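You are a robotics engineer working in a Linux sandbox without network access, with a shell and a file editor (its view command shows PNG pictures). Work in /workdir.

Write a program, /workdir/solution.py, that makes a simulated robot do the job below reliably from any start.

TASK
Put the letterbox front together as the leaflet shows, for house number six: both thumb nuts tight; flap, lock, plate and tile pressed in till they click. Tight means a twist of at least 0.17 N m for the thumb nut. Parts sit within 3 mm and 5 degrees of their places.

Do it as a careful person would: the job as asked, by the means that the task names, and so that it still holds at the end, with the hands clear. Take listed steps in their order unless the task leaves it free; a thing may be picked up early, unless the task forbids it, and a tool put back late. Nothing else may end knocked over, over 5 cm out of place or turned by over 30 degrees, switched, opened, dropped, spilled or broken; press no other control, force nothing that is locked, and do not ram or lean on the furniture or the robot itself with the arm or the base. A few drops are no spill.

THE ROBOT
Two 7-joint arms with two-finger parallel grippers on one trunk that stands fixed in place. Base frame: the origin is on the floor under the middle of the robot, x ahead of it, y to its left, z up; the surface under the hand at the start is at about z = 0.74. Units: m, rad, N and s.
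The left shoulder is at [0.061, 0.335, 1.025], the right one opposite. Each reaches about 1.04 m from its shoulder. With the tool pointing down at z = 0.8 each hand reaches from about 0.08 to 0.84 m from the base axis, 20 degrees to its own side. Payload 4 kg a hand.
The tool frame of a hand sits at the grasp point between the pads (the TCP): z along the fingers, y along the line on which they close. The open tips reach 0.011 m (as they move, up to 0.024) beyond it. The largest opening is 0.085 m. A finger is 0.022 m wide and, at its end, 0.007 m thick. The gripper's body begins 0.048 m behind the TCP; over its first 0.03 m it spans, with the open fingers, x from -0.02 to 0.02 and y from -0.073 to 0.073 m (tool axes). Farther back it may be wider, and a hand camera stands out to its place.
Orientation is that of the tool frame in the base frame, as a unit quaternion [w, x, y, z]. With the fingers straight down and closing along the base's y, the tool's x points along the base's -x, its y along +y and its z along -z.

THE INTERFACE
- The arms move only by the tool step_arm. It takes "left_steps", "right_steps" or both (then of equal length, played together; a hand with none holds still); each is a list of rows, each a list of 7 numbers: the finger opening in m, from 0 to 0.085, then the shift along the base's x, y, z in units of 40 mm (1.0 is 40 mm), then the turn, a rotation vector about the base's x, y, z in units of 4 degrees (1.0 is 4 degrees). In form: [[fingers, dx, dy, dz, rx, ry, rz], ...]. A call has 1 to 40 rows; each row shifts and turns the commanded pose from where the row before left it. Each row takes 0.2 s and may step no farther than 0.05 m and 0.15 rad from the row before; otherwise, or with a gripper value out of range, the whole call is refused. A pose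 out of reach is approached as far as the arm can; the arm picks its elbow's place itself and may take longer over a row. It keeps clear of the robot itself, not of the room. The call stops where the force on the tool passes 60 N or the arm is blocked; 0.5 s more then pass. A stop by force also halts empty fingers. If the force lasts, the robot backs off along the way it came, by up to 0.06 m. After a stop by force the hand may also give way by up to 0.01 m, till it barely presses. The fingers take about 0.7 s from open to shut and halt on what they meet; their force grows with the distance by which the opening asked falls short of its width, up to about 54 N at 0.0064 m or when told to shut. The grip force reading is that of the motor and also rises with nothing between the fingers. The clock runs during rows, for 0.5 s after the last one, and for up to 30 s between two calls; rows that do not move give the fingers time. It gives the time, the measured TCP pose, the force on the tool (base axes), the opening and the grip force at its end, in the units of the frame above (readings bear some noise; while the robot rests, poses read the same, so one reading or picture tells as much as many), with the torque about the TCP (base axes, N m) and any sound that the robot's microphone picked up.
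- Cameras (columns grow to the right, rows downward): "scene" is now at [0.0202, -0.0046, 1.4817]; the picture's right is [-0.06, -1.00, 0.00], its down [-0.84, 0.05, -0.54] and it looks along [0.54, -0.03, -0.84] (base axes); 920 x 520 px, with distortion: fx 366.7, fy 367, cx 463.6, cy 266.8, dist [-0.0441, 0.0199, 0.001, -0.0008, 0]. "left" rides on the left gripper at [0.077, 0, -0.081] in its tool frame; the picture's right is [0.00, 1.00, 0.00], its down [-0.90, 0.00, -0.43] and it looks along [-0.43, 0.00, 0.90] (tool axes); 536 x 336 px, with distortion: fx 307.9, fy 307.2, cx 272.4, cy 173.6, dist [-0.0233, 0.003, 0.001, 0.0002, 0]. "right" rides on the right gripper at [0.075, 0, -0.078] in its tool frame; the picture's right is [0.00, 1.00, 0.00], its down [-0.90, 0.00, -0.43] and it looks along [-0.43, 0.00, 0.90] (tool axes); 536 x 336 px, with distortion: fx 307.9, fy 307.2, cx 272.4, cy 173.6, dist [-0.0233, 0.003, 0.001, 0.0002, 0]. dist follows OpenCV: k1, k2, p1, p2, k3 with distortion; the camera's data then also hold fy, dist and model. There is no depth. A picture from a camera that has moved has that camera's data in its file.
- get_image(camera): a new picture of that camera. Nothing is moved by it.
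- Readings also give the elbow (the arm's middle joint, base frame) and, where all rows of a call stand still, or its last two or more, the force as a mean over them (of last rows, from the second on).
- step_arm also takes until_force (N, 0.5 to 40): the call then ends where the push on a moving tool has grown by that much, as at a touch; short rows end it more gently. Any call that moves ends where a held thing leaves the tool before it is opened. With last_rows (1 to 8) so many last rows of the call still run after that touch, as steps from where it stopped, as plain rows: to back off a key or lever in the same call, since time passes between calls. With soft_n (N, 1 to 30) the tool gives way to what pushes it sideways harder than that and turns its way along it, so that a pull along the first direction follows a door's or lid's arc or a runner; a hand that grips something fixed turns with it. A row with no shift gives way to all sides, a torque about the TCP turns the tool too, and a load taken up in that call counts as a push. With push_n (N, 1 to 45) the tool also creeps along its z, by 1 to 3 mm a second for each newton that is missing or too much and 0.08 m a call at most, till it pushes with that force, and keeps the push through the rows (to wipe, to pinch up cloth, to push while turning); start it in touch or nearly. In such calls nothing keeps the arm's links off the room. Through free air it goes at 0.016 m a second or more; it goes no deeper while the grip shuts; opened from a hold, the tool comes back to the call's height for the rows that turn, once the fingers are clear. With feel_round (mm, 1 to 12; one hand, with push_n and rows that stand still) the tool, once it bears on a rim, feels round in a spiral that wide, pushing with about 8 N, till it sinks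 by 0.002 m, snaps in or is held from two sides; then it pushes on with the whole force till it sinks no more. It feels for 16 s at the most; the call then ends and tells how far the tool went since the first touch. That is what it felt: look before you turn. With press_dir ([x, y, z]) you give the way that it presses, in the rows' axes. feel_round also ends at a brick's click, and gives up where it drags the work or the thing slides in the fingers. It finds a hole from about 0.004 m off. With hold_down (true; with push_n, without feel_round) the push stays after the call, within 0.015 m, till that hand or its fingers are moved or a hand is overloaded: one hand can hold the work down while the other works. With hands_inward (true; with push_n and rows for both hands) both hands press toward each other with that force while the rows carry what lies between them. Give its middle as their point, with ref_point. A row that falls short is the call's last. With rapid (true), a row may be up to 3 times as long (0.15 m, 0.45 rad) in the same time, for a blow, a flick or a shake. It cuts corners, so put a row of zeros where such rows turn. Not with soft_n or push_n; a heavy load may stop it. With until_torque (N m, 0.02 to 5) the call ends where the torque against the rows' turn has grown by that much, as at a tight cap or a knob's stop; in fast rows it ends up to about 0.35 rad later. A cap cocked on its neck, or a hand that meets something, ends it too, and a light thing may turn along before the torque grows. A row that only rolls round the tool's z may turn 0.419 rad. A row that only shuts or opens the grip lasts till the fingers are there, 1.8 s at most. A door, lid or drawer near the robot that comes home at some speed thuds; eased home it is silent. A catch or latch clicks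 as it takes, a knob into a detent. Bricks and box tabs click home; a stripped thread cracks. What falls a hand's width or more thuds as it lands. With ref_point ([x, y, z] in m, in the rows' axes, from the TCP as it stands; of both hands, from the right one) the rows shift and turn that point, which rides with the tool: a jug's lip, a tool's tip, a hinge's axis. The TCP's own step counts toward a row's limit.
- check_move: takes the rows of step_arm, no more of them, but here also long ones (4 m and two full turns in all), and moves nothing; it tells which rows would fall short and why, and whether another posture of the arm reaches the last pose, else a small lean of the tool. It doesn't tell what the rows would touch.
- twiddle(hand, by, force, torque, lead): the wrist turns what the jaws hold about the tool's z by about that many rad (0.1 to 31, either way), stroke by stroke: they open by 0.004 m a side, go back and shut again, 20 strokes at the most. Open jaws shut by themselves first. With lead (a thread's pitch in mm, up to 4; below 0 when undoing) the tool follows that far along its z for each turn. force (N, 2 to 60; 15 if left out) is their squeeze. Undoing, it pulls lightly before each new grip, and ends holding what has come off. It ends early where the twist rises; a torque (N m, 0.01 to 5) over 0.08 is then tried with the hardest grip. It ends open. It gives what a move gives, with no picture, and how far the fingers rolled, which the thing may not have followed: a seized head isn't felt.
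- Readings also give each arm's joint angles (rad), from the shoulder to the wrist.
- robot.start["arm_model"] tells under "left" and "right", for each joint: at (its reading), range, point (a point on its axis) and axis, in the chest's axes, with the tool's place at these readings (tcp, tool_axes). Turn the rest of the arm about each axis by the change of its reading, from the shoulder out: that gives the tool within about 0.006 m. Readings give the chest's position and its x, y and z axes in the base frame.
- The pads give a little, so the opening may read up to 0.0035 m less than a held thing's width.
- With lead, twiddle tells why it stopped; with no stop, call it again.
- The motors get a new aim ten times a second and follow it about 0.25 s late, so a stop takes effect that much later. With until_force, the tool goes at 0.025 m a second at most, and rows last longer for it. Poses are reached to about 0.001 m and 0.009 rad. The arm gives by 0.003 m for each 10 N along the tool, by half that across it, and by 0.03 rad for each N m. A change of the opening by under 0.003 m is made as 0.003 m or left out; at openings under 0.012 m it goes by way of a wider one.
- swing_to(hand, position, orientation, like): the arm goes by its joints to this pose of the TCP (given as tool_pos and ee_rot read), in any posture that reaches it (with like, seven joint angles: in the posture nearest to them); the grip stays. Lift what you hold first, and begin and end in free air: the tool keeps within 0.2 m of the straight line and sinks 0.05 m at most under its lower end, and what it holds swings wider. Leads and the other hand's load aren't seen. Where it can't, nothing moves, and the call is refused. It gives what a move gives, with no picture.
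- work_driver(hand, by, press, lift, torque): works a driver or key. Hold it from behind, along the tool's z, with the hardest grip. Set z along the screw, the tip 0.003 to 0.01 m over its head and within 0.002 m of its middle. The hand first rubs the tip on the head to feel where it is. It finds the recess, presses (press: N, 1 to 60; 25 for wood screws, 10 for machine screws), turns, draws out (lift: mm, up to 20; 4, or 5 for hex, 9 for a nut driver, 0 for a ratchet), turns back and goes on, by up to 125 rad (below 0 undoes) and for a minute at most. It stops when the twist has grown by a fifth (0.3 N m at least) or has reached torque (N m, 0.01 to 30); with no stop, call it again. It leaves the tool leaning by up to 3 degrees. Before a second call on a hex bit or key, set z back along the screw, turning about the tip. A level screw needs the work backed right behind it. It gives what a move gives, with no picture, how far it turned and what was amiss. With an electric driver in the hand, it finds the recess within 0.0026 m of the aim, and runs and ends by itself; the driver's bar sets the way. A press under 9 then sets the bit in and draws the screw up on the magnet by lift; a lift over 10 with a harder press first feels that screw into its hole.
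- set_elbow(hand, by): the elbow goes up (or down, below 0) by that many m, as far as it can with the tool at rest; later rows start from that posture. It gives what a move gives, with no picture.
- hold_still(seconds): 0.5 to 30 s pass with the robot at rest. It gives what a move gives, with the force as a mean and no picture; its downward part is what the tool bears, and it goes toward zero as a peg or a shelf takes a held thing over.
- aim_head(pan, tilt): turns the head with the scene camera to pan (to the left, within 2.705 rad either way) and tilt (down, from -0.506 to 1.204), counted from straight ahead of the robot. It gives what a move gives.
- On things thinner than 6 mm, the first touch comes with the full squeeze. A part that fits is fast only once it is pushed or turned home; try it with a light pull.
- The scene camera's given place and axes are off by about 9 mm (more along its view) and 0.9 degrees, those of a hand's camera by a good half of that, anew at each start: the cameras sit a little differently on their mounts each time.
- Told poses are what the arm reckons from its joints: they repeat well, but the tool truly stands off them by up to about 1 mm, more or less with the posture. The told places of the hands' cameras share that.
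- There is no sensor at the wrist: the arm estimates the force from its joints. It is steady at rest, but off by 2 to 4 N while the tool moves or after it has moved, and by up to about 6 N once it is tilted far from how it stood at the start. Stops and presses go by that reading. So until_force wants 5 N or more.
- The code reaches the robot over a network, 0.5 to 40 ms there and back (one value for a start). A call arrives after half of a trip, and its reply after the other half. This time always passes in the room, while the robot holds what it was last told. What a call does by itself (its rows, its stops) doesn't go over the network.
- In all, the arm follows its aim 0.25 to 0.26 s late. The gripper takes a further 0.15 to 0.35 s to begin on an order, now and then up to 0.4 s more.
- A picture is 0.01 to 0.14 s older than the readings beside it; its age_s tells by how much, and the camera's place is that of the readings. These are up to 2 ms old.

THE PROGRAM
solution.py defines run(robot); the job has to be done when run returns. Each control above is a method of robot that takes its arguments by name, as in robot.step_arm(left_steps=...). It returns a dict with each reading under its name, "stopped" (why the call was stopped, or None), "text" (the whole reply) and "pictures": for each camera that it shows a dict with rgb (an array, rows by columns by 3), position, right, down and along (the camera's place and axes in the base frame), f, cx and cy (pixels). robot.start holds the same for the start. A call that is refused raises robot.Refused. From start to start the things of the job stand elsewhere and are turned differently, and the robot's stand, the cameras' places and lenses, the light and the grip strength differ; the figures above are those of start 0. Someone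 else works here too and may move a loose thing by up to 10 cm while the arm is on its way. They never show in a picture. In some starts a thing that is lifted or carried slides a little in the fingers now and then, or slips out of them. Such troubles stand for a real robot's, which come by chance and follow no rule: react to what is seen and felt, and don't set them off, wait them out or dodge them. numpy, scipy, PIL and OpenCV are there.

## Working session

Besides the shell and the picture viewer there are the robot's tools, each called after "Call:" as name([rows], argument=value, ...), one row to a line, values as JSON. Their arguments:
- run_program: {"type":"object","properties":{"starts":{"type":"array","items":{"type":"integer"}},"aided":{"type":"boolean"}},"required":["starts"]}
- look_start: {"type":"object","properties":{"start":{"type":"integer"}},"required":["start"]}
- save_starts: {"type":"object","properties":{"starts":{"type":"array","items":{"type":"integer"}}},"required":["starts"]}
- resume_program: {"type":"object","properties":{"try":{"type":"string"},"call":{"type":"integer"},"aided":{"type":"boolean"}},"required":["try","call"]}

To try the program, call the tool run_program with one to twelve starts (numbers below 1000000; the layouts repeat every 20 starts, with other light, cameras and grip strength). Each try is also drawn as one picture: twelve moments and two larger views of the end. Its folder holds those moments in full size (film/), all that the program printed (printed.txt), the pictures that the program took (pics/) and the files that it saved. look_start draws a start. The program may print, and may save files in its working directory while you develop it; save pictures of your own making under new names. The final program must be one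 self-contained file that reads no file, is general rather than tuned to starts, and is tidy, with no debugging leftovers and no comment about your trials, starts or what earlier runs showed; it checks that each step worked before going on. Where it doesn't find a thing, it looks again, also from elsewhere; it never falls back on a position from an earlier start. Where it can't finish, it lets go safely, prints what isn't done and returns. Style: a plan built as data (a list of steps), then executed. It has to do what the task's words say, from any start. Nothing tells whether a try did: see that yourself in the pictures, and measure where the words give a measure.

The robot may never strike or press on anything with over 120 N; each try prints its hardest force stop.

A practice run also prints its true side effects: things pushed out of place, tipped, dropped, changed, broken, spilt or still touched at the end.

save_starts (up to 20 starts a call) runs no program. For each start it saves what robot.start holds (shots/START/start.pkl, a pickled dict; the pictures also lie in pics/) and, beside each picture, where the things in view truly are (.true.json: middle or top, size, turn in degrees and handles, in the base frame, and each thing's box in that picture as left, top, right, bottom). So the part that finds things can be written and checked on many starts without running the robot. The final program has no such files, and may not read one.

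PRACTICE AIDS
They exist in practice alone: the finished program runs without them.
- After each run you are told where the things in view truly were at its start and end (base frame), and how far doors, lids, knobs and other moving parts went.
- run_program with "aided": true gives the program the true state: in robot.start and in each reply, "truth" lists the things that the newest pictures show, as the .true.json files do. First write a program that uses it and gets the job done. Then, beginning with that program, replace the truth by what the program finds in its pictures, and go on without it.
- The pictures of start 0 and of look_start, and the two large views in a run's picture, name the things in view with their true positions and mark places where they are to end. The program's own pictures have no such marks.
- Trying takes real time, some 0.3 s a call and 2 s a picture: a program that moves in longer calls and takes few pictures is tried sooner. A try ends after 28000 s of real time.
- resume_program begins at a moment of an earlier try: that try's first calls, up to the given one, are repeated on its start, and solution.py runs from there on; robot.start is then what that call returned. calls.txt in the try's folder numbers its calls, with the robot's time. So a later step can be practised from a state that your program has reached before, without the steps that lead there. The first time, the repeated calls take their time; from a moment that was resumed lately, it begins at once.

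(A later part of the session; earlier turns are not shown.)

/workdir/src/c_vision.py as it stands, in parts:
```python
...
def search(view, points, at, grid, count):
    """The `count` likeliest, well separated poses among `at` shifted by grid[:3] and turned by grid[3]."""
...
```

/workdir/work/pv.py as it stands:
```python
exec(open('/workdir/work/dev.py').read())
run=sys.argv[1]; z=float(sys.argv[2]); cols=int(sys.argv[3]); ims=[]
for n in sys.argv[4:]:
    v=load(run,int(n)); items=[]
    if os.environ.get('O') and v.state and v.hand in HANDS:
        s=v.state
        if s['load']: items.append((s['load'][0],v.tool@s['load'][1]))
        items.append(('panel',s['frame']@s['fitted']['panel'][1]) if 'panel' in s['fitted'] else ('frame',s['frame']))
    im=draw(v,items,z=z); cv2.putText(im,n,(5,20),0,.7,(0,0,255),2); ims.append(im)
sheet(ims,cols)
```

```bash
cd /workdir; grep -n "60 N\|passed\|blocked" runs/018_start45/log.txt | cut -c1-330; grep -h "keyway" runs/01[5-8]*/log.txt | tr '\n' ';'; echo; grep "keyway\|landed" runs/018_start53/log.txt runs/018_start45/log.txt | cut -c1-150
```

```text
75:  [47] 112.2 step_ l {'push_n': 12, 'feel_round': 3, 'press_dir': [0, 0, -1]} [493.6 89.4 798.1 0.2 -0.1 90.4] F [4.6, 2.3, -2.8] w 11.9 j [-0.1 1.0 -1.0 1.6 1.0 1.1 0.3] ['the left tool went since the first touch: [-0.0067, 0.0031, -0.0018]', 'heard: snap', 'stops so far: 1, the hardest at 60 N', 'stopped in row 3 (left hand
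78:  [48] 113.2 step_ l  [493.6 89.4 798.1 0.2 -0.1 90.4] F [4.6, 2.0, -3.3] w 11.9 j [-0.1 1.0 -1.0 1.6 1.0 1.1 0.3] ['stops so far: 1, the hardest at 60 N']
79:  [49] 114.7 step_ l  [493.6 89.4 798.1 0.2 -0.1 90.4] F [-0.5, 0.3, -0.5] w 20.2 j [-0.1 1.0 -1.0 1.6 1.0 1.1 0.3] ['stops so far: 1, the hardest at 60 N']
80:  [50] 116.0 step_ l  [490.2 87.2 843.7 0.7 -0.1 89.9] F [-0.1, 1.1, -0.9] w 20.2 j [-0.1 1.0 -1.1 1.6 0.9 1.2 0.4] ['stops so far: 1, the hardest at 60 N']
82:  [52] 117.8 step_ l  [497.3 50.1 916.7 0.7 -0.0 91.0] F [-0.1, 0.4, -1.4] w 85.3 j [0.0 0.9 -1.1 1.4 0.8 1.4 0.4] ['stops so far: 1, the hardest at 60 N']
88:  [55] 121.0 step_ l  [508.1 334.0 890.0 0.3 0.0 84.8] F [-0.9, -1.6, 0.2] w 85.3 j [-0.7 0.9 -1.3 1.7 0.9 1.3 0.9] ['stops so far: 1, the hardest at 60 N']
93:  [58] 123.6 step_ l  [545.0 362.2 802.1 0.5 0.0 86.2] F [0.7, 0.4, 0.0] w 26.6 j [-0.7 1.1 -1.1 1.7 1.0 1.1 0.9] ['stops so far: 1, the hardest at 60 N']
96:  [60] 124.6 step_ l  [544.0 362.0 796.9 0.6 0.1 86.2] F [-0.5, 1.5, 1.0] w 26.6 j [-0.7 1.1 -1.1 1.7 1.0 1.1 0.9] ['stops so far: 1, the hardest at 60 N']
97:  [61] 126.9 step_ l {'until_force': 6} [544.2 361.6 774.1 0.6 0.1 86.2] F [0.3, 1.4, -0.1] w 26.6 j [-0.7 1.1 -1.1 1.7 1.1 1.1 0.9] ['stops so far: 1, the hardest at 60 N']
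98:  [62] 127.8 step_ l  [546.0 362.9 774.4 0.2 0.0 86.7] F [-0.2, 0.9, 0.2] w 26.6 j [-0.7 1.1 -1.1 1.7 1.1 1.1 0.9] ['stops so far: 1, the hardest at 60 N']
99:  [63] 128.8 step_ l  [547.2 363.8 774.2 0.2 0.0 86.7] F [-0.2, -0.2, -1.0] w 26.6 j [-0.7 1.1 -1.1 1.7 1.1 1.1 0.9] ['stops so far: 1, the hardest at 60 N']
100:  [64] 130.1 step_ l  [547.0 363.7 774.2 0.0 0.0 86.7] F [-0.4, -0.9, -1.0] w 13.0 j [-0.7 1.1 -1.1 1.7 1.1 1.1 0.9] ['stops so far: 1, the hardest at 60 N']
103:  [66] 131.2 step_ l  [547.0 364.3 804.9 -0.2 -0.0 86.8] F [0.9, 0.8, -3.8] w 13.0 j [-0.7 1.1 -1.1 1.7 1.0 1.1 0.9] ['stops so far: 1, the hardest at 60 N']
104:  [67] 134.8 step_ l  [455.6 21.9 857.4 -0.2 -0.0 89.7] F [0.1, -1.0, -3.9] w 13.0 j [0.1 0.9 -1.1 1.6 0.9 1.2 0.2] ['stops so far: 1, the hardest at 60 N']
108:  [69] 136.9 step_ l  [456.2 87.7 816.6 0.0 0.2 90.7] F [0.6, -1.5, -3.6] w 13.0 j [-0.1 1.0 -1.1 1.7 1.0 1.1 0.2] ['stops so far: 1, the hardest at 60 N']
111:  [71] 137.8 step_ l  [456.2 87.6 814.5 0.0 0.2 90.7] F [0.6, -0.3, -1.8] w 13.0 j [-0.1 1.0 -1.1 1.7 1.0 1.1 0.2] ['stops so far: 1, the hardest at 60 N']
112:  [72] 138.7 step_ l  [456.6 87.6 814.1 -0.2 0.2 90.2] F [2.9, 0.6, -2.4] w 13.0 j [-0.1 1.0 -1.1 1.7 1.0 1.1 0.2] ['stops so far: 1, the hardest at 60 N']
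113:  [73] 139.7 step_ l  [456.2 87.5 813.5 -0.2 0.2 90.2] F [2.5, 0.1, -2.2] w 13.0 j [-0.1 1.0 -1.1 1.7 1.0 1.1 0.2] ['stops so far: 1, the hardest at 60 N']
114:  [74] 141.1 step_ l {'until_force': 6} [455.9 87.2 807.2 -0.1 0.1 90.2] F [1.0, 1.2, -1.9] w 13.0 j [-0.1 1.0 -1.1 1.7 1.0 1.1 0.2] ['stops so far: 1, the hardest at 60 N', "stopped in row 5 (left hand): the force on the tool changed by as much as was asked; the commanded pose now lies on the row's line"]
116:  [75] 150.2 step_ l {'push_n': 12, 'feel_round': 3, 'press_dir': [0, 0, -1]} [453.8 89.0 800.2 0.2 0.1 90.3] F [2.8, 0.5, -1.7] w 13.0 j [-0.1 1.0 -1.0 1.8 1.0 1.0 0.2] ['the left tool went since the first touch: [-0.0022, 0.0014, -0.007]', 'stops so far: 1, the hardest at 60 N', 'stopped in row 3 (left hand): it sank and b
118:  [76] 151.7 step_ l  [453.7 89.0 800.1 0.2 0.1 90.3] F [1.6, 0.3, -0.3] w 20.5 j [-0.1 1.0 -1.0 1.8 1.0 1.0 0.2] ['stops so far: 1, the hardest at 60 N']
119:  [77] 153.0 step_ l  [453.9 88.8 845.3 0.2 0.1 90.3] F [-0.3, 0.8, -0.4] w 20.5 j [-0.1 0.9 -1.1 1.7 0.9 1.1 0.3] ['stops so far: 1, the hardest at 60 N']
121:  [79] 155.6 step_ l  [414.8 53.1 916.4 0.2 0.2 89.8] F [0.6, -0.4, -1.3] w 85.3 j [-0.0 0.8 -1.2 1.7 0.8 1.2 0.2] ['stops so far: 1, the hardest at 60 N']
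127:  [82] 158.8 step_ l  [352.4 337.8 901.9 -0.2 -0.3 110.1] F [1.3, -0.4, -0.5] w 85.3 j [-1.0 0.6 -1.4 2.2 0.7 1.0 0.4] ['stops so far: 1, the hardest at 60 N']
132:  [85] 161.4 step_ l  [338.6 363.2 802.0 0.2 -7.8 109.9] F [0.2, 0.3, 1.0] w 70.6 j [-0.7 0.7 -1.0 2.3 1.1 0.9 0.1] ['stops so far: 1, the hardest at 60 N']
135:  [87] 162.5 step_ l  [336.9 363.1 795.9 0.1 -8.1 109.8] F [-0.2, -0.3, 0.3] w 70.6 j [-0.7 0.8 -1.0 2.3 1.1 0.9 0.1] ['stops so far: 1, the hardest at 60 N']
136:  [88] 164.8 step_ l {'until_force': 6} [337.7 363.8 775.2 0.1 -8.1 109.8] F [1.4, -0.5, 0.6] w 70.6 j [-0.6 0.8 -1.0 2.3 1.2 0.8 -0.0] ['stops so far: 1, the hardest at 60 N']
137:  [89] 166.6 step_ l  [338.5 363.9 775.3 0.1 -8.1 109.8] F [1.0, 0.3, 0.0] w 56.2 j [-0.6 0.8 -1.0 2.3 1.2 0.8 -0.0] ['stops so far: 1, the hardest at 60 N']
140:  [91] 167.8 step_ l  [338.6 364.4 805.0 0.1 -8.1 109.8] F [0.4, -0.9, -3.6] w 56.2 j [-0.7 0.7 -1.0 2.3 1.1 0.9 0.1] ['stops so far: 1, the hardest at 60 N']
141:  [92] 171.3 step_ l  [400.7 20.0 847.8 -0.2 -8.0 90.1] F [1.9, 0.4, -1.8] w 56.2 j [0.2 0.9 -1.1 1.6 0.9 1.3 0.1] ['stops so far: 1, the hardest at 60 N']
145:  [94] 173.1 step_ l  [401.2 85.6 824.1 -0.2 -8.1 90.1] F [-1.0, -0.2, -1.9] w 56.2 j [0.1 0.9 -1.1 1.8 0.9 1.2 0.1] ['stops so far: 1, the hardest at 60 N']
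148:  [96] 174.1 step_ l  [401.9 85.4 821.9 -0.2 -8.0 90.1] F [-1.5, -1.0, -1.5] w 56.2 j [0.1 0.9 -1.1 1.8 0.9 1.2 0.1] ['stops so far: 1, the hardest at 60 N']
149:  [97] 175.0 step_ l  [401.1 85.5 821.2 0.3 -8.0 90.1] F [-0.3, -0.5, -1.3] w 56.2 j [0.1 0.9 -1.1 1.8 0.9 1.2 0.1] ['stops so far: 1, the hardest at 60 N']
150:  [98] 177.5 step_ l {'until_force': 6} [400.5 84.5 799.1 0.2 -8.1 90.1] F [0.6, 0.4, 1.1] w 56.2 j [0.1 0.9 -1.0 1.8 1.0 1.1 0.0] ['stops so far: 1, the hardest at 60 N', "stopped in row 10 (left hand): the force on the tool changed by as much as was asked; the commanded pose now lies on the row's lin"]
152:  [99] 178.9 step_ l  [400.5 84.5 799.1 0.2 -8.1 90.1] F [1.1, 0.1, 0.8] w 64.4 j [0.1 0.9 -1.0 1.8 1.0 1.1 0.0] ['stops so far: 1, the hardest at 60 N']
153:  [100] 180.2 step_ l  [400.9 85.0 843.9 0.2 -8.0 90.1] F [0.5, 0.6, -0.2] w 64.4 j [0.1 0.9 -1.1 1.8 0.9 1.2 0.1] ['stops so far: 1, the hardest at 60 N']
155:  [102] 182.4 step_ l  [401.9 52.8 924.8 -0.1 -0.1 89.8] F [0.2, -0.1, 0.1] w 85.3 j [-0.0 0.8 -1.2 1.7 0.8 1.3 0.2] ['stops so far: 1, the hardest at 60 N']
160:  [104] 188.8 step_ l  [298.3 480.8 1080.3 0.1 -0.2 -89.8] F [1.2, -0.7, -1.1] w 85.3 j [-1.5 -0.1 -0.9 1.8 -0.1 1.4 -0.9] ['stops so far: 1, the hardest at 60 N']
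161:  [105] 191.3 swing l  [299.5 480.2 1080.6 0.1 -0.1 -89.8] F [0.3, 0.1, -0.6] w 85.3 j [-0.9 -0.1 -0.3 1.8 -0.0 1.4 -1.0] ['stops so far: 1, the hardest at 60 N']
163:  [107] 194.7 step_ r  [429.3 -236.1 864.7 0.0 0.0 120.1] F [2.5, 0.0, -0.4] w 85.3 j [-0.1 0.5 -0.5 2.0 0.3 0.8 -1.6] ['stops so far: 1, the hardest at 60 N']
168:  [110] 197.8 step_ r  [417.6 -202.8 794.2 0.1 -0.1 150.0] F [1.9, -0.9, 0.2] w 38.5 j [-0.0 0.6 -0.5 2.0 0.6 0.6 -1.4] ['stops so far: 1, the hardest at 60 N']
171:  [112] 198.7 step_ r  [416.6 -202.6 787.6 0.1 -0.1 150.0] F [1.1, -0.5, -0.2] w 38.5 j [-0.0 0.7 -0.5 2.1 0.6 0.6 -1.4] ['stops so far: 1, the hardest at 60 N']
172:  [113] 201.1 step_ r {'until_force': 6} [416.7 -203.0 765.7 0.1 0.2 150.0] F [2.3, -0.9, -0.1] w 38.5 j [0.0 0.7 -0.5 2.1 0.7 0.5 -1.5] ['stops so far: 1, the hardest at 60 N']
173:  [114] 202.0 step_ r  [416.9 -201.9 766.0 -0.5 0.1 149.9] F [1.6, -1.2, -0.6] w 38.5 j [-0.0 0.7 -0.5 2.1 0.7 0.5 -1.5] ['stops so far: 1, the hardest at 60 N']
174:  [115] 202.9 step_ r  [416.6 -203.0 765.9 0.1 -0.1 149.9] F [1.6, -0.9, -0.6] w 38.5 j [-0.0 0.7 -0.5 2.1 0.7 0.5 -1.5] ['stops so far: 1, the hardest at 60 N']
175:  [116] 203.8 step_ r  [417.8 -201.8 765.6 0.1 -0.1 150.0] F [1.2, -0.8, -0.6] w 38.5 j [-0.0 0.7 -0.5 2.1 0.7 0.5 -1.5] ['stops so far: 1, the hardest at 60 N']
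176:  [117] 205.1 step_ r  [417.8 -201.8 765.6 0.1 -0.1 150.0] F [1.1, -1.0, -0.5] w 24.5 j [-0.0 0.7 -0.5 2.1 0.7 0.5 -1.5] ['stops so far: 1, the hardest at 60 N']
179:  [119] 206.2 step_ r  [417.3 -201.8 796.3 0.1 -0.1 149.9] F [1.2, 0.1, -2.3] w 24.5 j [-0.0 0.6 -0.6 2.0 0.6 0.6 -1.4] ['stops so far: 1, the hardest at 60 N']
180:  [120] 209.9 step_ r  [401.7 173.3 850.5 -0.2 0.1 -179.9] F [1.5, -0.2, -2.5] w 24.5 j [0.7 1.0 -0.7 1.1 0.6 1.2 -1.3] ['stops so far: 1, the hardest at 60 N']
184:  [122] 211.4 step_ r  [399.2 173.8 826.5 0.3 0.1 -179.4] F [1.3, 1.0, -0.7] w 24.5 j [0.7 1.0 -0.7 1.1 0.6 1.2 -1.3] ['stops so far: 1, the hardest at 60 N']
188:  [124] 212.5 step_ r  [399.2 173.8 825.3 0.3 0.1 -179.4] F [1.2, 1.6, -0.4] w 24.5 j [0.7 1.0 -0.7 1.1 0.6 1.2 -1.3] ['stops so far: 1, the hardest at 60 N']
189:  [125] 213.4 step_ r  [399.2 172.6 824.1 -0.2 0.1 -179.4] F [1.9, 1.6, -1.2] w 24.5 j [0.7 1.0 -0.7 1.2 0.6 1.2 -1.3] ['stops so far: 1, the hardest at 60 N']
190:  [126] 215.1 step_ r {'until_force': 6} [399.5 173.0 815.6 -0.2 0.2 -179.4] F [1.8, 1.4, 0.1] w 24.5 j [0.7 1.0 -0.7 1.2 0.6 1.1 -1.3] ['stops so far: 1, the hardest at 60 N', "stopped in row 6 (right hand): the force on the tool changed by as much as was asked; the commanded pose now lies on the row's lin"]
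192:  [127] 278.1 twidd r {'by': 20.0, 'force': 20, 'torque': 0.28, 'lead': 1.0} [399.4 173.3 813.1 -0.2 -0.2 49.9] F [2.4, 0.3, -1.3] w 37.1 j [1.2 1.0 0.5 1.2 -0.5 1.1 -3.0] ['stops so far: 1, the hardest at 60 N', 'fingers rolled: 14.835', 'strokes: 6']
194:  [128] 337.9 twidd r {'by': 20.0, 'force': 20, 'torque': 0.28, 'lead': 1.0} [400.6 174.1 810.4 0.1 0.6 49.8] F [1.7, 1.0, -0.8] w 36.0 j [1.2 1.0 0.6 1.2 -0.5 1.1 -2.9] ['stops so far: 1, the hardest at 60 N', 'fingers rolled: 12.566', 'strokes: 5']
196:  [129] 403.6 twidd r {'by': 20.0, 'force': 20, 'torque': 0.28, 'lead': 1.0} [399.8 174.4 808.9 0.3 -0.4 -135.2] F [1.7, -0.1, -0.7] w 36.0 j [0.9 0.9 -0.2 1.2 0.1 1.1 -0.3] ['stops so far: 1, the hardest at 60 N', 'fingers rolled: 10.105', 'strokes: 6', 'stopped: the twist at the wrist rose to the torque asked for']
198:  [130] 404.3 step_ r  [399.8 174.4 808.8 0.3 -0.4 -135.2] F [1.5, -0.1, -0.3] w 36.0 j [0.9 0.9 -0.2 1.2 0.1 1.1 -0.3] ['stops so far: 1, the hardest at 60 N']
199:  [131] 405.6 step_ r  [400.3 174.4 853.8 0.3 -0.2 -135.2] F [1.2, 0.9, -2.5] w 36.0 j [0.9 0.9 -0.2 1.1 0.1 1.2 -0.3] ['stops so far: 1, the hardest at 60 N']
201:  [133] 408.0 step_ r  [428.8 189.6 892.6 0.2 -0.3 -149.6] F [1.1, -0.7, -0.7] w 85.3 j [0.9 0.9 -0.1 0.9 0.1 1.3 -0.5] ['stops so far: 1, the hardest at 60 N']
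207:  [136] 411.2 step_ r  [489.7 -103.3 865.0 -0.2 0.3 179.9] F [0.4, 1.1, -1.7] w 85.3 j [0.5 0.6 0.0 1.6 -0.0 0.9 -0.5] ['stops so far: 1, the hardest at 60 N']
212:  [139] 414.1 step_ r  [456.3 -102.2 793.7 0.0 -0.1 150.1] F [1.3, -0.1, -0.6] w 39.2 j [0.6 0.7 0.1 1.8 -0.1 0.7 -0.9] ['stops so far: 1, the hardest at 60 N']
215:  [141] 415.1 step_ r  [457.0 -101.9 787.7 0.1 -0.2 150.1] F [1.8, -0.5, -0.7] w 39.2 j [0.6 0.7 0.1 1.8 -0.1 0.7 -0.9] ['stops so far: 1, the hardest at 60 N']
216:  [142] 417.4 step_ r {'until_force': 6} [456.4 -102.7 765.9 0.0 -0.1 150.1] F [3.1, -1.0, 0.0] w 39.2 j [0.6 0.7 0.1 1.8 -0.2 0.6 -0.9] ['stops so far: 1, the hardest at 60 N']
217:  [143] 418.7 step_ r  [456.5 -102.6 766.0 0.0 -0.1 150.1] F [3.1, -0.8, 0.0] w 24.8 j [0.6 0.7 0.1 1.8 -0.2 0.6 -0.9] ['stops so far: 1, the hardest at 60 N']
220:  [145] 419.9 step_ r  [456.6 -103.2 795.8 0.0 -0.1 150.1] F [1.9, 0.5, -1.1] w 24.8 j [0.6 0.7 0.1 1.8 -0.1 0.7 -0.9] ['stops so far: 1, the hardest at 60 N']
221:  [146] 422.1 step_ r  [402.7 1.8 851.1 -0.1 0.2 -178.8] F [0.5, -0.1, 0.2] w 24.8 j [0.8 0.6 0.0 1.7 -0.0 0.8 -0.7] ['stops so far: 1, the hardest at 60 N']
225:  [148] 423.7 step_ r  [400.8 1.9 827.0 -0.1 0.2 -178.8] F [1.8, 0.1, -0.2] w 24.8 j [0.8 0.6 0.0 1.7 -0.0 0.8 -0.7] ['stops so far: 1, the hardest at 60 N']
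229:  [150] 424.8 step_ r  [401.1 2.6 824.7 -0.1 -0.3 -178.4] F [1.1, -0.1, -0.5] w 24.8 j [0.8 0.7 0.0 1.7 -0.0 0.8 -0.7] ['stops so far: 1, the hardest at 60 N']
230:  [151] 425.7 step_ r  [401.1 2.6 824.9 -0.1 -0.3 -178.4] F [1.1, -0.1, -0.1] w 24.8 j [0.8 0.7 0.0 1.7 -0.0 0.8 -0.7] ['stops so far: 1, the hardest at 60 N']
231:  [152] 426.6 step_ r  [400.9 2.6 824.0 -0.1 0.2 -178.4] F [1.6, 0.1, 0.2] w 24.8 j [0.8 0.7 0.0 1.7 -0.0 0.8 -0.7] ['stops so far: 1, the hardest at 60 N']
232:  [153] 428.3 step_ r {'until_force': 6} [401.4 2.3 816.2 -0.2 0.2 -178.4] F [1.7, 1.2, 0.3] w 24.8 j [0.8 0.7 0.0 1.7 -0.0 0.7 -0.7] ['stops so far: 1, the hardest at 60 N', "stopped in row 6 (right hand): the force on the tool changed by as much as was asked; the commanded pose now lies on the row's lin"]
234:  [154] 490.6 twidd r {'by': 20.0, 'force': 20, 'torque': 0.28, 'lead': 1.0} [400.0 2.5 813.8 -0.9 -0.6 21.7] F [3.1, 0.6, -0.4] w 37.4 j [1.3 0.8 0.8 1.7 -0.7 0.9 -3.0] ['stops so far: 1, the hardest at 60 N', 'fingers rolled: 15.359', 'strokes: 6']
236:  [155] 550.2 twidd r {'by': 20.0, 'force': 20, 'torque': 0.28, 'lead': 1.0} [400.3 2.5 812.2 -0.5 -0.2 21.9] F [1.8, 0.9, -1.2] w 37.4 j [1.3 0.8 0.8 1.7 -0.7 0.9 -2.9] ['stops so far: 1, the hardest at 60 N', 'fingers rolled: 12.566', 'strokes: 5']
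238:  [156] 613.3 twidd r {'by': 20.0, 'force': 20, 'torque': 0.28, 'lead': 1.0} [401.0 2.1 811.7 0.5 0.8 173.2] F [1.2, -0.6, -1.4] w 37.1 j [0.8 0.7 0.1 1.7 -0.1 0.7 -0.8] ['stops so far: 1, the hardest at 60 N', 'fingers rolled: 9.652', 'strokes: 6', 'stopped: the twist at the wrist rose to the torque asked for']
240:  [157] 614.0 step_ r  [401.0 2.1 811.7 0.5 0.8 173.2] F [1.1, -0.7, -1.3] w 37.1 j [0.8 0.7 0.1 1.7 -0.1 0.7 -0.8] ['stops so far: 1, the hardest at 60 N']
241:  [158] 615.3 step_ r  [400.3 1.5 857.0 0.5 0.8 173.2] F [3.2, 0.1, -1.0] w 37.1 j [0.8 0.6 0.1 1.7 -0.0 0.9 -0.9] ['stops so far: 1, the hardest at 60 N']
243:  [160] 617.7 step_ r  [431.5 -13.7 892.8 0.1 0.1 151.5] F [2.1, 1.3, -1.4] w 85.3 j [0.8 0.6 0.2 1.6 -0.1 1.0 -1.1] ['stops so far: 1, the hardest at 60 N']
249:  [163] 620.2 step_ r  [516.3 -188.6 864.8 -0.1 -0.0 135.1] F [1.3, 1.3, 0.1] w 85.3 j [0.5 0.6 0.3 1.7 -0.2 0.9 -0.9] ['stops so far: 1, the hardest at 60 N']
253:  [165] 624.6 step_ r  [299.9 -479.3 1081.1 0.2 -0.1 89.8] F [3.4, 1.6, -1.1] w 85.3 j [0.2 -0.1 0.6 1.8 0.1 1.4 -1.1] ['stops so far: 1, the hardest at 60 N']
254:  [166] 627.8 swing r  [300.0 -480.2 1079.8 -0.1 -0.1 90.0] F [0.2, 0.8, -0.5] w 85.3 j [-0.7 -0.1 -0.1 1.8 -0.0 1.4 -1.0] ['stops so far: 1, the hardest at 60 N']
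256:  [168] 634.0 step_ l  [482.1 -173.3 794.9 0.0 45.1 -154.9] F [-0.1, -1.4, 0.2] w 37.1 j [1.0 1.2 -0.5 1.0 1.3 1.4 -2.2] ['stops so far: 1, the hardest at 60 N']
259:  [170] 635.0 step_ l  [483.1 -172.0 787.7 -0.0 45.1 -156.0] F [-0.7, -2.6, 0.6] w 37.1 j [1.0 1.2 -0.5 1.1 1.3 1.4 -2.2] ['stops so far: 1, the hardest at 60 N']
< truncated lines 83-87 >
..., -0.6, -1.0] w 23.0 j [0.4 1.1 -1.0 1.5 1.0 1.7 -0.0] ['stops so far: 1, the hardest at 60 N']
273:  [179] 647.8 step_ l  [393.8 73.1 828.7 -0.0 -31.9 90.3] F [0.2, -1.0, -1.2] w 23.0 j [0.4 1.1 -1.0 1.5 1.0 1.7 -0.0] ['stops so far: 1, the hardest at 60 N']
274:  [180] 648.7 step_ l  [393.7 73.0 828.4 -0.0 -31.3 89.8] F [-0.2, -0.9, 0.1] w 23.0 j [0.4 1.1 -1.0 1.5 1.0 1.7 -0.0] ['stops so far: 1, the hardest at 60 N']
275:  [181] 650.5 step_ l {'until_force': 6} [393.3 73.9 815.4 0.1 -31.2 89.7] F [-1.9, -0.4, -4.7] w 23.0 j [0.4 1.1 -1.0 1.5 1.0 1.7 -0.0] ['stops so far: 1, the hardest at 60 N', "stopped in row 6 (left hand): the force on the tool changed by as much as was asked; the commanded pose now lies on the row's line"]
277:  [182] 652.0 step_ l  [393.4 73.8 815.7 -0.0 -31.3 89.8] F [-1.4, -0.1, 0.0] w 30.2 j [0.4 1.1 -1.0 1.5 1.0 1.7 -0.1] ['stops so far: 1, the hardest at 60 N']
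278:  [183] 653.3 step_ l  [393.2 73.8 863.0 -0.0 -31.3 89.8] F [-0.4, -0.5, -1.1] w 30.2 j [0.4 1.0 -1.1 1.5 0.9 1.7 -0.0] ['stops so far: 1, the hardest at 60 N']
280:  [185] 656.5 step_ l  [392.8 49.8 854.2 -0.1 -0.2 90.5] F [-0.9, -1.6, 1.1] w 85.3 j [-0.0 1.0 -1.3 1.8 1.0 1.2 -0.0] ['stops so far: 1, the hardest at 60 N']
285:  [188] 659.3 step_ l  [393.0 85.5 843.5 0.2 0.1 85.2] F [-0.1, -0.8, -0.4] w 33.8 j [-0.1 1.0 -1.3 1.9 1.0 1.2 0.1] ['stops so far: 1, the hardest at 60 N']
286:  [189] 661.8 step_ l {'until_force': 6} [393.0 85.5 817.4 -0.2 0.2 85.2] F [1.1, -0.5, -0.1] w 33.8 j [-0.1 1.0 -1.3 1.9 1.1 1.2 0.0] ['stops so far: 1, the hardest at 60 N']
287:  [190] 662.7 step_ l  [393.3 85.5 818.8 -0.2 0.2 85.2] F [0.6, -1.0, 0.3] w 33.8 j [-0.1 1.0 -1.3 1.9 1.1 1.2 0.0] ['stops so far: 1, the hardest at 60 N']
288:  [191] 663.6 step_ l  [393.2 85.5 818.7 -0.2 0.2 85.2] F [0.7, -1.0, 0.3] w 33.8 j [-0.1 1.0 -1.3 1.9 1.1 1.2 0.0] ['stops so far: 1, the hardest at 60 N']
289:  [192] 664.7 step_ l  [393.1 85.3 818.8 -0.1 -0.5 85.2] F [0.1, -0.9, -0.3] w 23.0 j [-0.1 1.0 -1.3 1.9 1.1 1.2 0.0] ['stops so far: 1, the hardest at 60 N']
290:  [193] 665.6 step_ l  [393.2 85.1 818.7 0.1 0.1 90.7] F [0.0, 2.1, 0.3] w 23.0 j [-0.1 1.0 -1.3 1.9 1.1 1.1 -0.1] ['stops so far: 1, the hardest at 60 N']
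291:  [194] 666.8 step_ l  [393.0 84.5 818.7 0.1 0.1 90.7] F [0.5, -0.2, 0.1] w 34.9 j [-0.1 1.0 -1.3 1.9 1.1 1.1 -0.1] ['stops so far: 1, the hardest at 60 N']
292:  [195] 668.1 step_ l  [393.2 84.5 858.6 0.1 0.1 90.7] F [-0.3, 0.2, -1.2] w 34.9 j [-0.1 1.0 -1.3 1.9 1.0 1.2 -0.0] ['stops so far: 1, the hardest at 60 N']
294:  [197] 670.3 step_ l  [392.9 49.9 854.1 0.1 0.1 90.2] F [-1.1, 0.6, -0.5] w 85.3 j [-0.0 1.0 -1.3 1.8 1.0 1.2 -0.0] ['stops so far: 1, the hardest at 60 N']
299:  [200] 673.2 step_ l  [393.2 85.4 845.2 0.1 0.1 90.2] F [0.2, -2.5, -0.3] w 0.0 j [-0.1 1.0 -1.3 1.9 1.0 1.2 -0.0] ['stops so far: 1, the hardest at 60 N']
300:  [201] 674.1 step_ l  [393.6 85.4 842.7 0.1 0.1 90.2] F [-0.5, -1.8, 0.3] w 0.0 j [-0.1 1.0 -1.3 1.9 1.0 1.2 -0.0] ['stops so far: 1, the hardest at 60 N']
301:  [202] 675.0 step_ l  [393.0 84.2 841.4 0.1 0.1 90.2] F [0.3, -0.7, -0.2] w 0.0 j [-0.1 1.0 -1.3 1.9 1.0 1.2 -0.0] ['stops so far: 1, the hardest at 60 N']
302:  [203] 675.9 step_ l  [392.8 85.1 840.2 0.1 0.1 90.7] F [0.7, -0.1, -0.1] w 0.0 j [-0.1 1.0 -1.3 1.9 1.0 1.2 -0.0] ['stops so far: 1, the hardest at 60 N']
303:  [204] 678.0 step_ l {'until_force': 6} [392.8 85.3 826.3 -0.4 0.1 90.2] F [0.5, -1.1, -0.1] w 0.0 j [-0.1 1.0 -1.3 1.9 1.1 1.2 -0.1] ['stops so far: 1, the hardest at 60 N', "stopped in row 8 (left hand): the force on the tool changed by as much as was asked; the commanded pose now lies on the row's line"]
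304:  [205] 678.9 step_ l  [393.0 85.7 825.4 -0.3 0.0 90.2] F [-0.3, 1.0, 4.1] w 0.0 j [-0.1 1.0 -1.3 1.9 1.1 1.2 -0.1] ['stops so far: 1, the hardest at 60 N']
305:  [206] 679.8 step_ l  [392.7 85.1 824.7 -0.5 0.0 90.2] F [-0.9, 1.0, 9.3] w 0.0 j [-0.1 1.0 -1.3 1.9 1.1 1.2 -0.1] ['stops so far: 1, the hardest at 60 N']
306:  [207] 680.8 step_ l  [392.7 85.1 824.0 -0.5 0.0 90.2] F [-1.1, 1.5, 12.4] w 0.0 j [-0.1 1.0 -1.3 1.9 1.1 1.2 -0.1] ['stops so far: 1, the hardest at 60 N']
307:  [208] 681.7 step_ l  [392.3 85.4 820.3 -0.5 0.0 90.2] F [-1.3, 1.7, 12.1] w 0.0 j [-0.1 1.0 -1.3 1.9 1.1 1.1 -0.1] ['heard: snap', 'stops so far: 1, the hardest at 60 N']
309:  [209] 682.6 step_ l  [393.2 85.3 820.5 -0.3 0.0 90.2] F [-0.1, -0.1, -0.8] w 0.0 j [-0.1 1.0 -1.3 1.9 1.1 1.1 -0.1] ['stops so far: 1, the hardest at 60 N']
310:  [210] 683.9 step_ l  [392.5 85.2 860.0 -0.3 0.0 90.2] F [0.2, 0.3, -0.9] w 0.0 j [-0.1 0.9 -1.3 1.9 1.0 1.2 -0.0] ['stops so far: 1, the hardest at 60 N']
312:  [212] 686.5 step_ l  [393.2 49.7 876.9 0.1 0.1 90.2] F [0.1, 0.3, 0.1] w 85.0 j [-0.0 0.9 -1.3 1.8 1.0 1.3 -0.0] ['stops so far: 1, the hardest at 60 N']
317:  [214] 692.6 step_ l  [299.9 479.0 1080.7 -0.1 -0.2 -90.0] F [0.9, 0.0, 0.0] w 85.0 j [-2.1 0.3 -1.8 1.8 0.3 1.4 -1.4] ['stops so far: 1, the hardest at 60 N']
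318:  [215] 697.4 swing l  [300.1 479.7 1079.7 -0.3 0.2 -90.0] F [-1.2, -1.1, -0.5] w 85.0 j [-0.9 -0.1 -0.3 1.8 -0.0 1.4 -1.0] ['stops so far: 1, the hardest at 60 N']
320:  [217] 701.3 step_ r  [573.1 -178.9 865.0 -0.1 -0.0 135.1] F [1.2, 0.3, -0.6] w 85.3 j [0.0 0.8 -0.4 1.4 0.3 1.0 -1.3] ['stops so far: 1, the hardest at 60 N']
325:  [220] 705.8 step_ r  [552.8 -152.2 796.4 0.2 0.0 73.3] F [2.5, -1.4, 1.1] w 38.2 j [0.3 0.8 -0.1 1.5 0.1 0.8 -2.3] ['stops so far: 1, the hardest at 60 N']
328:  [222] 706.8 step_ r  [552.0 -152.2 790.7 0.2 0.0 73.4] F [2.7, -1.2, 0.2] w 38.2 j [0.3 0.8 -0.1 1.6 0.1 0.8 -2.3] ['stops so far: 1, the hardest at 60 N']
329:  [223] 709.1 step_ r {'until_force': 6} [552.8 -152.7 768.1 -0.2 -0.0 73.7] F [2.4, 0.1, 0.4] w 38.2 j [0.3 0.8 -0.1 1.6 0.1 0.8 -2.3] ['stops so far: 1, the hardest at 60 N']
330:  [224] 710.0 step_ r  [552.7 -152.5 768.2 -0.0 0.0 73.7] F [2.5, 0.3, 0.2] w 38.2 j [0.3 0.8 -0.1 1.6 0.1 0.8 -2.3] ['stops so far: 1, the hardest at 60 N']
331:  [225] 711.3 step_ r  [552.7 -152.5 768.3 -0.2 -0.0 73.7] F [2.3, 0.1, 0.3] w 24.1 j [0.3 0.8 -0.1 1.6 0.1 0.8 -2.3] ['stops so far: 1, the hardest at 60 N']
334:  [227] 712.5 step_ r  [552.7 -152.2 798.7 -0.0 0.0 73.7] F [1.3, 0.7, -1.8] w 24.1 j [0.3 0.8 -0.1 1.5 0.1 0.8 -2.3] ['stops so far: 1, the hardest at 60 N']
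335:  [228] 719.9 step_ r  [409.1 128.3 853.5 0.1 0.2 -89.8] F [2.4, -0.1, -0.4] w 24.1 j [0.5 1.0 -0.9 1.3 0.8 1.2 0.2] ['stops so far: 1, the hardest at 60 N']
339:  [230] 721.4 step_ r  [407.7 128.1 820.4 -0.5 -0.2 -88.9] F [1.9, -0.2, -0.2] w 24.1 j [0.5 1.0 -0.9 1.3 0.8 1.2 0.2] ['stops so far: 1, the hardest at 60 N']
343:  [232] 722.4 step_ r  [407.4 127.8 819.5 0.2 -0.3 -88.9] F [2.0, 1.0, -0.4] w 24.1 j [0.5 1.0 -0.9 1.3 0.8 1.2 0.1] ['stops so far: 1, the hardest at 60 N']
344:  [233] 723.4 step_ r  [407.5 127.8 818.4 0.1 -0.2 -89.3] F [2.7, 0.5, -0.3] w 24.1 j [0.5 1.0 -0.9 1.3 0.8 1.2 0.1] ['stops so far: 1, the hardest at 60 N']
345:  [234] 724.9 step_ r {'until_force': 6} [407.5 127.5 809.9 -0.2 0.0 -89.3] F [2.7, -0.3, 1.1] w 24.1 j [0.5 1.1 -0.9 1.3 0.8 1.2 0.1] ['stops so far: 1, the hardest at 60 N', "stopped in row 5 (right hand): the force on the tool changed by as much as was asked; the commanded pose now lies on the row's lin"]
347:  [235] 725.9 step_ r  [407.6 127.5 809.8 -0.2 0.1 -89.5] F [2.0, -2.2, 7.5] w 24.1 j [0.5 1.0 -0.9 1.3 0.8 1.2 0.1] ['stops so far: 1, the hardest at 60 N']
348:  [236] 726.8 step_ r  [407.7 127.5 809.8 -0.2 0.1 -89.5] F [1.2, -3.3, 10.9] w 24.1 j [0.5 1.0 -0.9 1.3 0.8 1.2 0.1] ['stops so far: 1, the hardest at 60 N']
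349:  [237] 727.7 step_ r  [407.7 127.5 809.7 -0.1 0.1 -89.5] F [0.3, -4.8, 15.9] w 24.1 j [0.5 1.0 -0.9 1.3 0.8 1.2 0.1] ['stops so far: 1, the hardest at 60 N']
350:  [238] 728.6 step_ r  [407.8 127.5 809.7 -0.1 0.1 -89.5] F [-0.3, -6.0, 19.3] w 24.1 j [0.5 1.0 -0.9 1.3 0.8 1.2 0.1] ['stops so far: 1, the hardest at 60 N']
351:  [239] 729.5 step_ r  [407.8 127.5 809.6 -0.1 0.1 -89.5] F [-1.1, -7.6, 24.3] w 24.1 j [0.5 1.0 -0.9 1.3 0.8 1.2 0.1] ['stops so far: 1, the hardest at 60 N']
352:  [240] 730.4 step_ r  [407.8 127.5 809.6 -0.1 0.1 -89.5] F [-1.8, -8.9, 27.7] w 24.1 j [0.5 1.0 -0.9 1.3 0.8 1.2 0.1] ['stops so far: 1, the hardest at 60 N']
353:  [241] 731.4 step_ r  [407.8 127.5 809.5 0.0 0.2 -89.3] F [-2.7, -10.5, 32.5] w 24.1 j [0.5 1.0 -0.9 1.3 0.8 1.2 0.1] ['stops so far: 1, the hardest at 60 N']
354:  [242] 732.3 step_ r  [407.7 127.6 808.6 -0.1 0.1 -89.3] F [-4.0, -11.3, 34.4] w 24.1 j [0.5 1.0 -0.9 1.3 0.8 1.2 0.1] ['heard: snap', 'stops so far: 1, the hardest at 60 N']
356:  [243] 733.2 step_ r  [407.8 127.6 808.6 -0.2 0.1 -89.5] F [2.1, -0.5, 0.8] w 24.1 j [0.5 1.0 -0.9 1.3 0.8 1.2 0.1] ['stops so far: 1, the hardest at 60 N']
357:  [244] 734.3 step_ r  [407.7 127.6 808.6 -0.2 0.1 -89.5] F [2.5, -0.3, 0.4] w 32.8 j [0.5 1.0 -0.9 1.3 0.8 1.2 0.1] ['stops so far: 1, the hardest at 60 N']
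358:  [245] 735.6 step_ r  [407.6 127.9 853.5 -0.2 0.1 -89.5] F [2.0, -0.4, -1.6] w 32.8 j [0.5 1.0 -0.9 1.3 0.8 1.2 0.1] ['stops so far: 1, the hardest at 60 N']
360:  [247] 738.0 step_ r  [405.9 163.1 889.4 -0.2 0.2 -89.0] F [2.7, -0.5, -1.1] w 85.3 j [0.6 1.0 -0.9 1.1 0.8 1.4 0.2] ['stops so far: 1, the hardest at 60 N']
366:  [250] 743.2 step_ r  [635.5 -163.5 865.0 0.1 -0.6 -135.3] F [2.7, 0.3, -1.2] w 85.3 j [-0.1 1.0 -0.8 1.1 0.7 1.3 0.1] ['stops so far: 1, the hardest at 60 N']
371:  [253] 746.7 step_ r  [616.2 -183.0 794.9 0.1 0.1 -167.7] F [2.7, -2.1, -0.5] w 58.3 j [-0.1 1.0 -0.6 1.3 0.6 1.0 -0.5] ['stops so far: 1, the hardest at 60 N']
374:  [255] 747.7 step_ r  [614.8 -183.6 788.2 0.1 0.1 -167.7] F [2.6, -1.0, -0.3] w 58.3 j [-0.1 1.0 -0.7 1.3 0.6 1.0 -0.5] ['stops so far: 1, the hardest at 60 N']
375:  [256] 750.0 step_ r {'until_force': 6} [615.5 -182.7 767.3 0.1 -0.0 -168.2] F [3.2, -0.7, -0.5] w 58.3 j [-0.1 1.0 -0.6 1.3 0.7 1.0 -0.5] ['stops so far: 1, the hardest at 60 N']
376:  [257] 750.9 step_ r  [615.2 -182.8 766.4 -0.3 0.1 -168.2] F [3.2, -0.8, -0.5] w 58.3 j [-0.1 1.0 -0.6 1.3 0.7 1.0 -0.5] ['stops so far: 1, the hardest at 60 N']
377:  [258] 752.5 step_ r  [615.2 -182.7 766.5 -0.2 0.1 -168.1] F [3.0, -0.8, -0.3] w 43.9 j [-0.1 1.0 -0.6 1.3 0.7 1.0 -0.5] ['stops so far: 1, the hardest at 60 N']
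380:  [260] 753.7 step_ r  [615.7 -182.6 796.6 -0.4 0.2 -168.2] F [3.7, -0.4, -1.7] w 43.9 j [-0.1 1.0 -0.7 1.3 0.6 1.0 -0.5] ['stops so far: 1, the hardest at 60 N']
381:  [261] 758.3 step_ r  [400.4 42.2 850.6 -0.3 0.0 -89.5] F [2.1, -0.1, -1.3] w 43.9 j [0.3 0.9 -1.0 1.6 0.8 1.1 0.1] ['stops so far: 1, the hardest at 60 N']
385:  [263] 759.8 step_ r  [400.5 41.5 819.3 -0.3 0.5 -89.0] F [3.5, 0.5, -0.1] w 43.9 j [0.3 0.9 -0.9 1.6 0.8 1.1 0.1] ['stops so far: 1, the hardest at 60 N']
389:  [265] 760.9 step_ r  [401.5 41.3 817.1 -0.3 0.5 -89.0] F [2.6, 0.8, 0.2] w 43.9 j [0.3 0.9 -0.9 1.6 0.8 1.1 0.1] ['stops so far: 1, the hardest at 60 N']
390:  [266] 762.0 step_ r  [400.3 41.8 816.3 -0.3 0.0 -89.3] F [2.9, 1.0, -0.2] w 43.9 j [0.3 0.9 -0.9 1.6 0.8 1.1 0.1] ['stops so far: 1, the hardest at 60 N']
391:  [267] 762.9 step_ r  [400.4 41.2 815.8 -0.3 0.2 -89.3] F [2.5, 0.8, -0.2] w 43.9 j [0.3 0.9 -0.9 1.6 0.8 1.1 0.1] ['stops so far: 1, the hardest at 60 N']
392:  [268] 764.4 step_ r {'until_force': 6} [400.8 41.7 807.8 -0.3 0.2 -89.3] F [2.4, 1.1, 0.9] w 43.9 j [0.3 1.0 -0.9 1.6 0.9 1.0 0.1] ['stops so far: 1, the hardest at 60 N', "stopped in row 5 (right hand): the force on the tool changed by as much as was asked; the commanded pose now lies on the row's lin"]
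394:  [269] 765.4 step_ r  [401.1 41.7 807.7 -0.2 0.3 -89.3] F [1.5, 0.7, 7.4] w 43.9 j [0.3 1.0 -0.9 1.6 0.9 1.0 0.1] ['stops so far: 1, the hardest at 60 N']
395:  [270] 766.3 step_ r  [401.1 41.9 807.6 -0.1 0.2 -89.3] F [0.6, 0.0, 11.2] w 43.9 j [0.3 1.0 -0.9 1.6 0.9 1.0 0.1] ['stops so far: 1, the hardest at 60 N']
396:  [271] 767.2 step_ r  [400.7 41.4 806.6 -0.3 0.2 -89.3] F [-0.2, -1.4, 15.8] w 43.9 j [0.3 1.0 -0.9 1.6 0.9 1.0 0.1] ['heard: snap', 'stops so far: 1, the hardest at 60 N']
398:  [272] 768.1 step_ r  [400.6 41.2 806.6 -0.3 0.2 -89.3] F [3.0, 4.0, 0.4] w 43.9 j [0.3 1.0 -0.9 1.6 0.9 1.0 0.1] ['stops so far: 1, the hardest at 60 N']
399:  [273] 769.0 step_ r  [400.9 40.9 806.4 -0.2 0.2 -89.3] F [2.3, 1.8, 0.3] w 52.9 j [0.3 1.0 -0.9 1.6 0.9 1.0 0.1] ['stops so far: 1, the hardest at 60 N']
400:  [274] 770.3 step_ r  [400.5 41.1 851.8 -0.3 0.2 -89.3] F [2.8, -0.7, -1.5] w 52.9 j [0.3 0.9 -1.0 1.6 0.8 1.1 0.1] ['stops so far: 1, the hardest at 60 N']
402:  [276] 772.5 step_ r  [400.7 75.6 889.5 -0.3 0.2 -89.3] F [2.5, -0.3, 0.2] w 85.3 j [0.4 0.9 -1.0 1.4 0.7 1.2 0.2] ['stops so far: 1, the hardest at 60 N']
406:  [278] 778.9 step_ r  [299.9 -479.2 1079.6 0.2 -0.0 90.3] F [3.3, -0.8, -1.9] w 85.3 j [-0.9 -0.1 -0.3 1.8 -0.0 1.4 -1.0] ['stops so far: 1, the hardest at 60 N']
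407:  [279] 779.9 swing r  [300.2 -480.3 1079.6 0.2 0.0 89.8] F [2.9, -0.4, -1.9] w 85.3 j [-0.9 -0.1 -0.3 1.8 -0.0 1.4 -1.0] ['stops so far: 1, the hardest at 60 N']
# keyway -14.00 0.46;# keyway 1.00 0.35;# keyway 5.00 0.52;# keyway -1.00 0.53;# keyway 58.00 0.52;# keyway -1.00 0.53;# keyway -34.00 0.16;# keyway 33.00 0.48;# keyway -1.00 0.45;# keyway -5.00 0.44;# keyway 1.00 0.47;# keyway -5.00 0.44;# keyway -1.00 0.45;# keyway -32.00 0.56;# keyway 19.00 0.26;# keyway -17.00 0.55;# keyway 30.00 0.17;# keyway -1.00 0.10;# keyway -50.00 0.51;# keyway -1.00 0.51;# keyway -18.00 0.29;# keyway 10.00 0.30;# keyway -19.00 0.26;# keyway 18.00 0.32;# keyway -19.00 0.27;# keyway 19.00 0.49;# keyway 1.00 0.44;# keyway 58.00 0.36;# keyway 1.00 0.41;
runs/018_start53/log.txt:# landed 2.39 [1.1 0.7 2.4 -0.1 0.0 180.0]
runs/018_start53/log.txt:# landed 5.07 [0.9 -0.4 5.1 -0.1 0.1 0.2]
runs/018_start53/log.txt:# landed 2.34 [-0.3 0.5 2.3 0.3 -0.1 -0.1]
runs/018_start53/log.txt:# landed 6.42 [-0.5 -0.3 6.4 -0.2 -0.2 90.2]
runs/018_start53/log.txt:# landed 6.39 [0.1 0.2 6.4 -0.0 -0.0 119.8]
runs/018_start53/log.txt:# landed 11.77 [0.1 -0.3 11.8 0.1 0.3 180.0]
runs/018_start53/log.txt:# keyway -18.00 0.29
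runs/018_start53/log.txt:# keyway 10.00 0.30
runs/018_start53/log.txt:# keyway -19.00 0.26
runs/018_start53/log.txt:# keyway 18.00 0.32
runs/018_start53/log.txt:# landed 3.56 [-0.4 -0.4 3.6 -0.3 -0.0 -0.4]
runs/018_start53/log.txt:# landed 3.09 [-0.5 0.6 3.1 -0.2 0.0 -0.3]
runs/018_start45/log.txt:# landed 4.19 [-0.1 -0.2 4.2 0.3 0.6 -179.9]
runs/018_start45/log.txt:# landed 7.80 [0.2 -0.1 7.8 -0.0 -0.0 -0.1]
runs/018_start45/log.txt:# landed 1.46 [0.7 -0.8 1.5 -0.2 0.1 0.0]
runs/018_start45/log.txt:# landed 6.89 [-0.2 0.5 6.9 0.2 -0.3 120.2]
runs/018_start45/log.txt:# landed 7.27 [0.5 -0.0 7.3 -0.1 -0.2 120.0]
runs/018_start45/log.txt:# landed 10.13 [-0.5 -0.2 10.1 -0.1 -0.5 -0.4]
runs/018_start45/log.txt:# keyway -5.00 0.44
runs/018_start45/log.txt:# keyway 1.00 0.47
runs/018_start45/log.txt:# landed 1.36 [0.3 0.2 1.4 -0.0 0.0 -0.2]
runs/018_start45/log.txt:# landed 1.73 [-0.2 0.1 1.7 0.1 -0.1 0.0]
```

```bash
cd /workdir; cat > work/t19.py <<'E'
import glob,re,sys
for f in sorted(glob.glob('/workdir/runs/%s*/log.txt'%(sys.argv[1] if len(sys.argv)>1 else '0'))):
    L=open(f).read().split('\n'); step=''; out=[]
    for i,l in enumerate(L):
        if l.startswith('# STEP'): step=l[7:]
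        if 'left the tool' in l:
            prev=[x for x in L[:i] if x.startswith('  [') and 'step_' in x][-1]
            g=lambda x:(re.search(r'\] ([\d.]+) step',x).group(1),re.search(r'\[(-?[\d.]+ -?[\d.]+ [\d.]+) ',x).group(1))
            out.append(f'DROP {step} {g(prev)}->{g(l)} '+re.search(r'in row \d+',l).group(0))
        if l.startswith('# SLID'): out.append(f'slid {step} {l[7:]}')
        if l.startswith('# FAILED') and len(sys.argv)>2: out.append(l[9:90])
    if out: print(f.split('/')[-2],'; '.join(out))
E
python3 work/t19.py 0 | cut -c1-420; python3 work/pv.py 018_start44 1.2 3 126 129 131
```

```text
Traceback (most recent call last):
  File "/workdir/work/t19.py", line 9, in <module>
    out.append(f'DROP {step} {g(prev)}->{g(l)} '+re.search(r'in row \d+',l).group(0))
                                         ~^^^
  File "/workdir/work/t19.py", line 8, in <lambda>
    g=lambda x:(re.search(r'\] ([\d.]+) step',x).group(1),re.search(r'\[(-?[\d.]+ -?[\d.]+ [\d.]+) ',x).group(1))
                ^^^^^^^^^^^^^^^^^^^^^^^^^^^^^^^^^^^^^^
AttributeError: 'NoneType' object has no attribute 'group'
```

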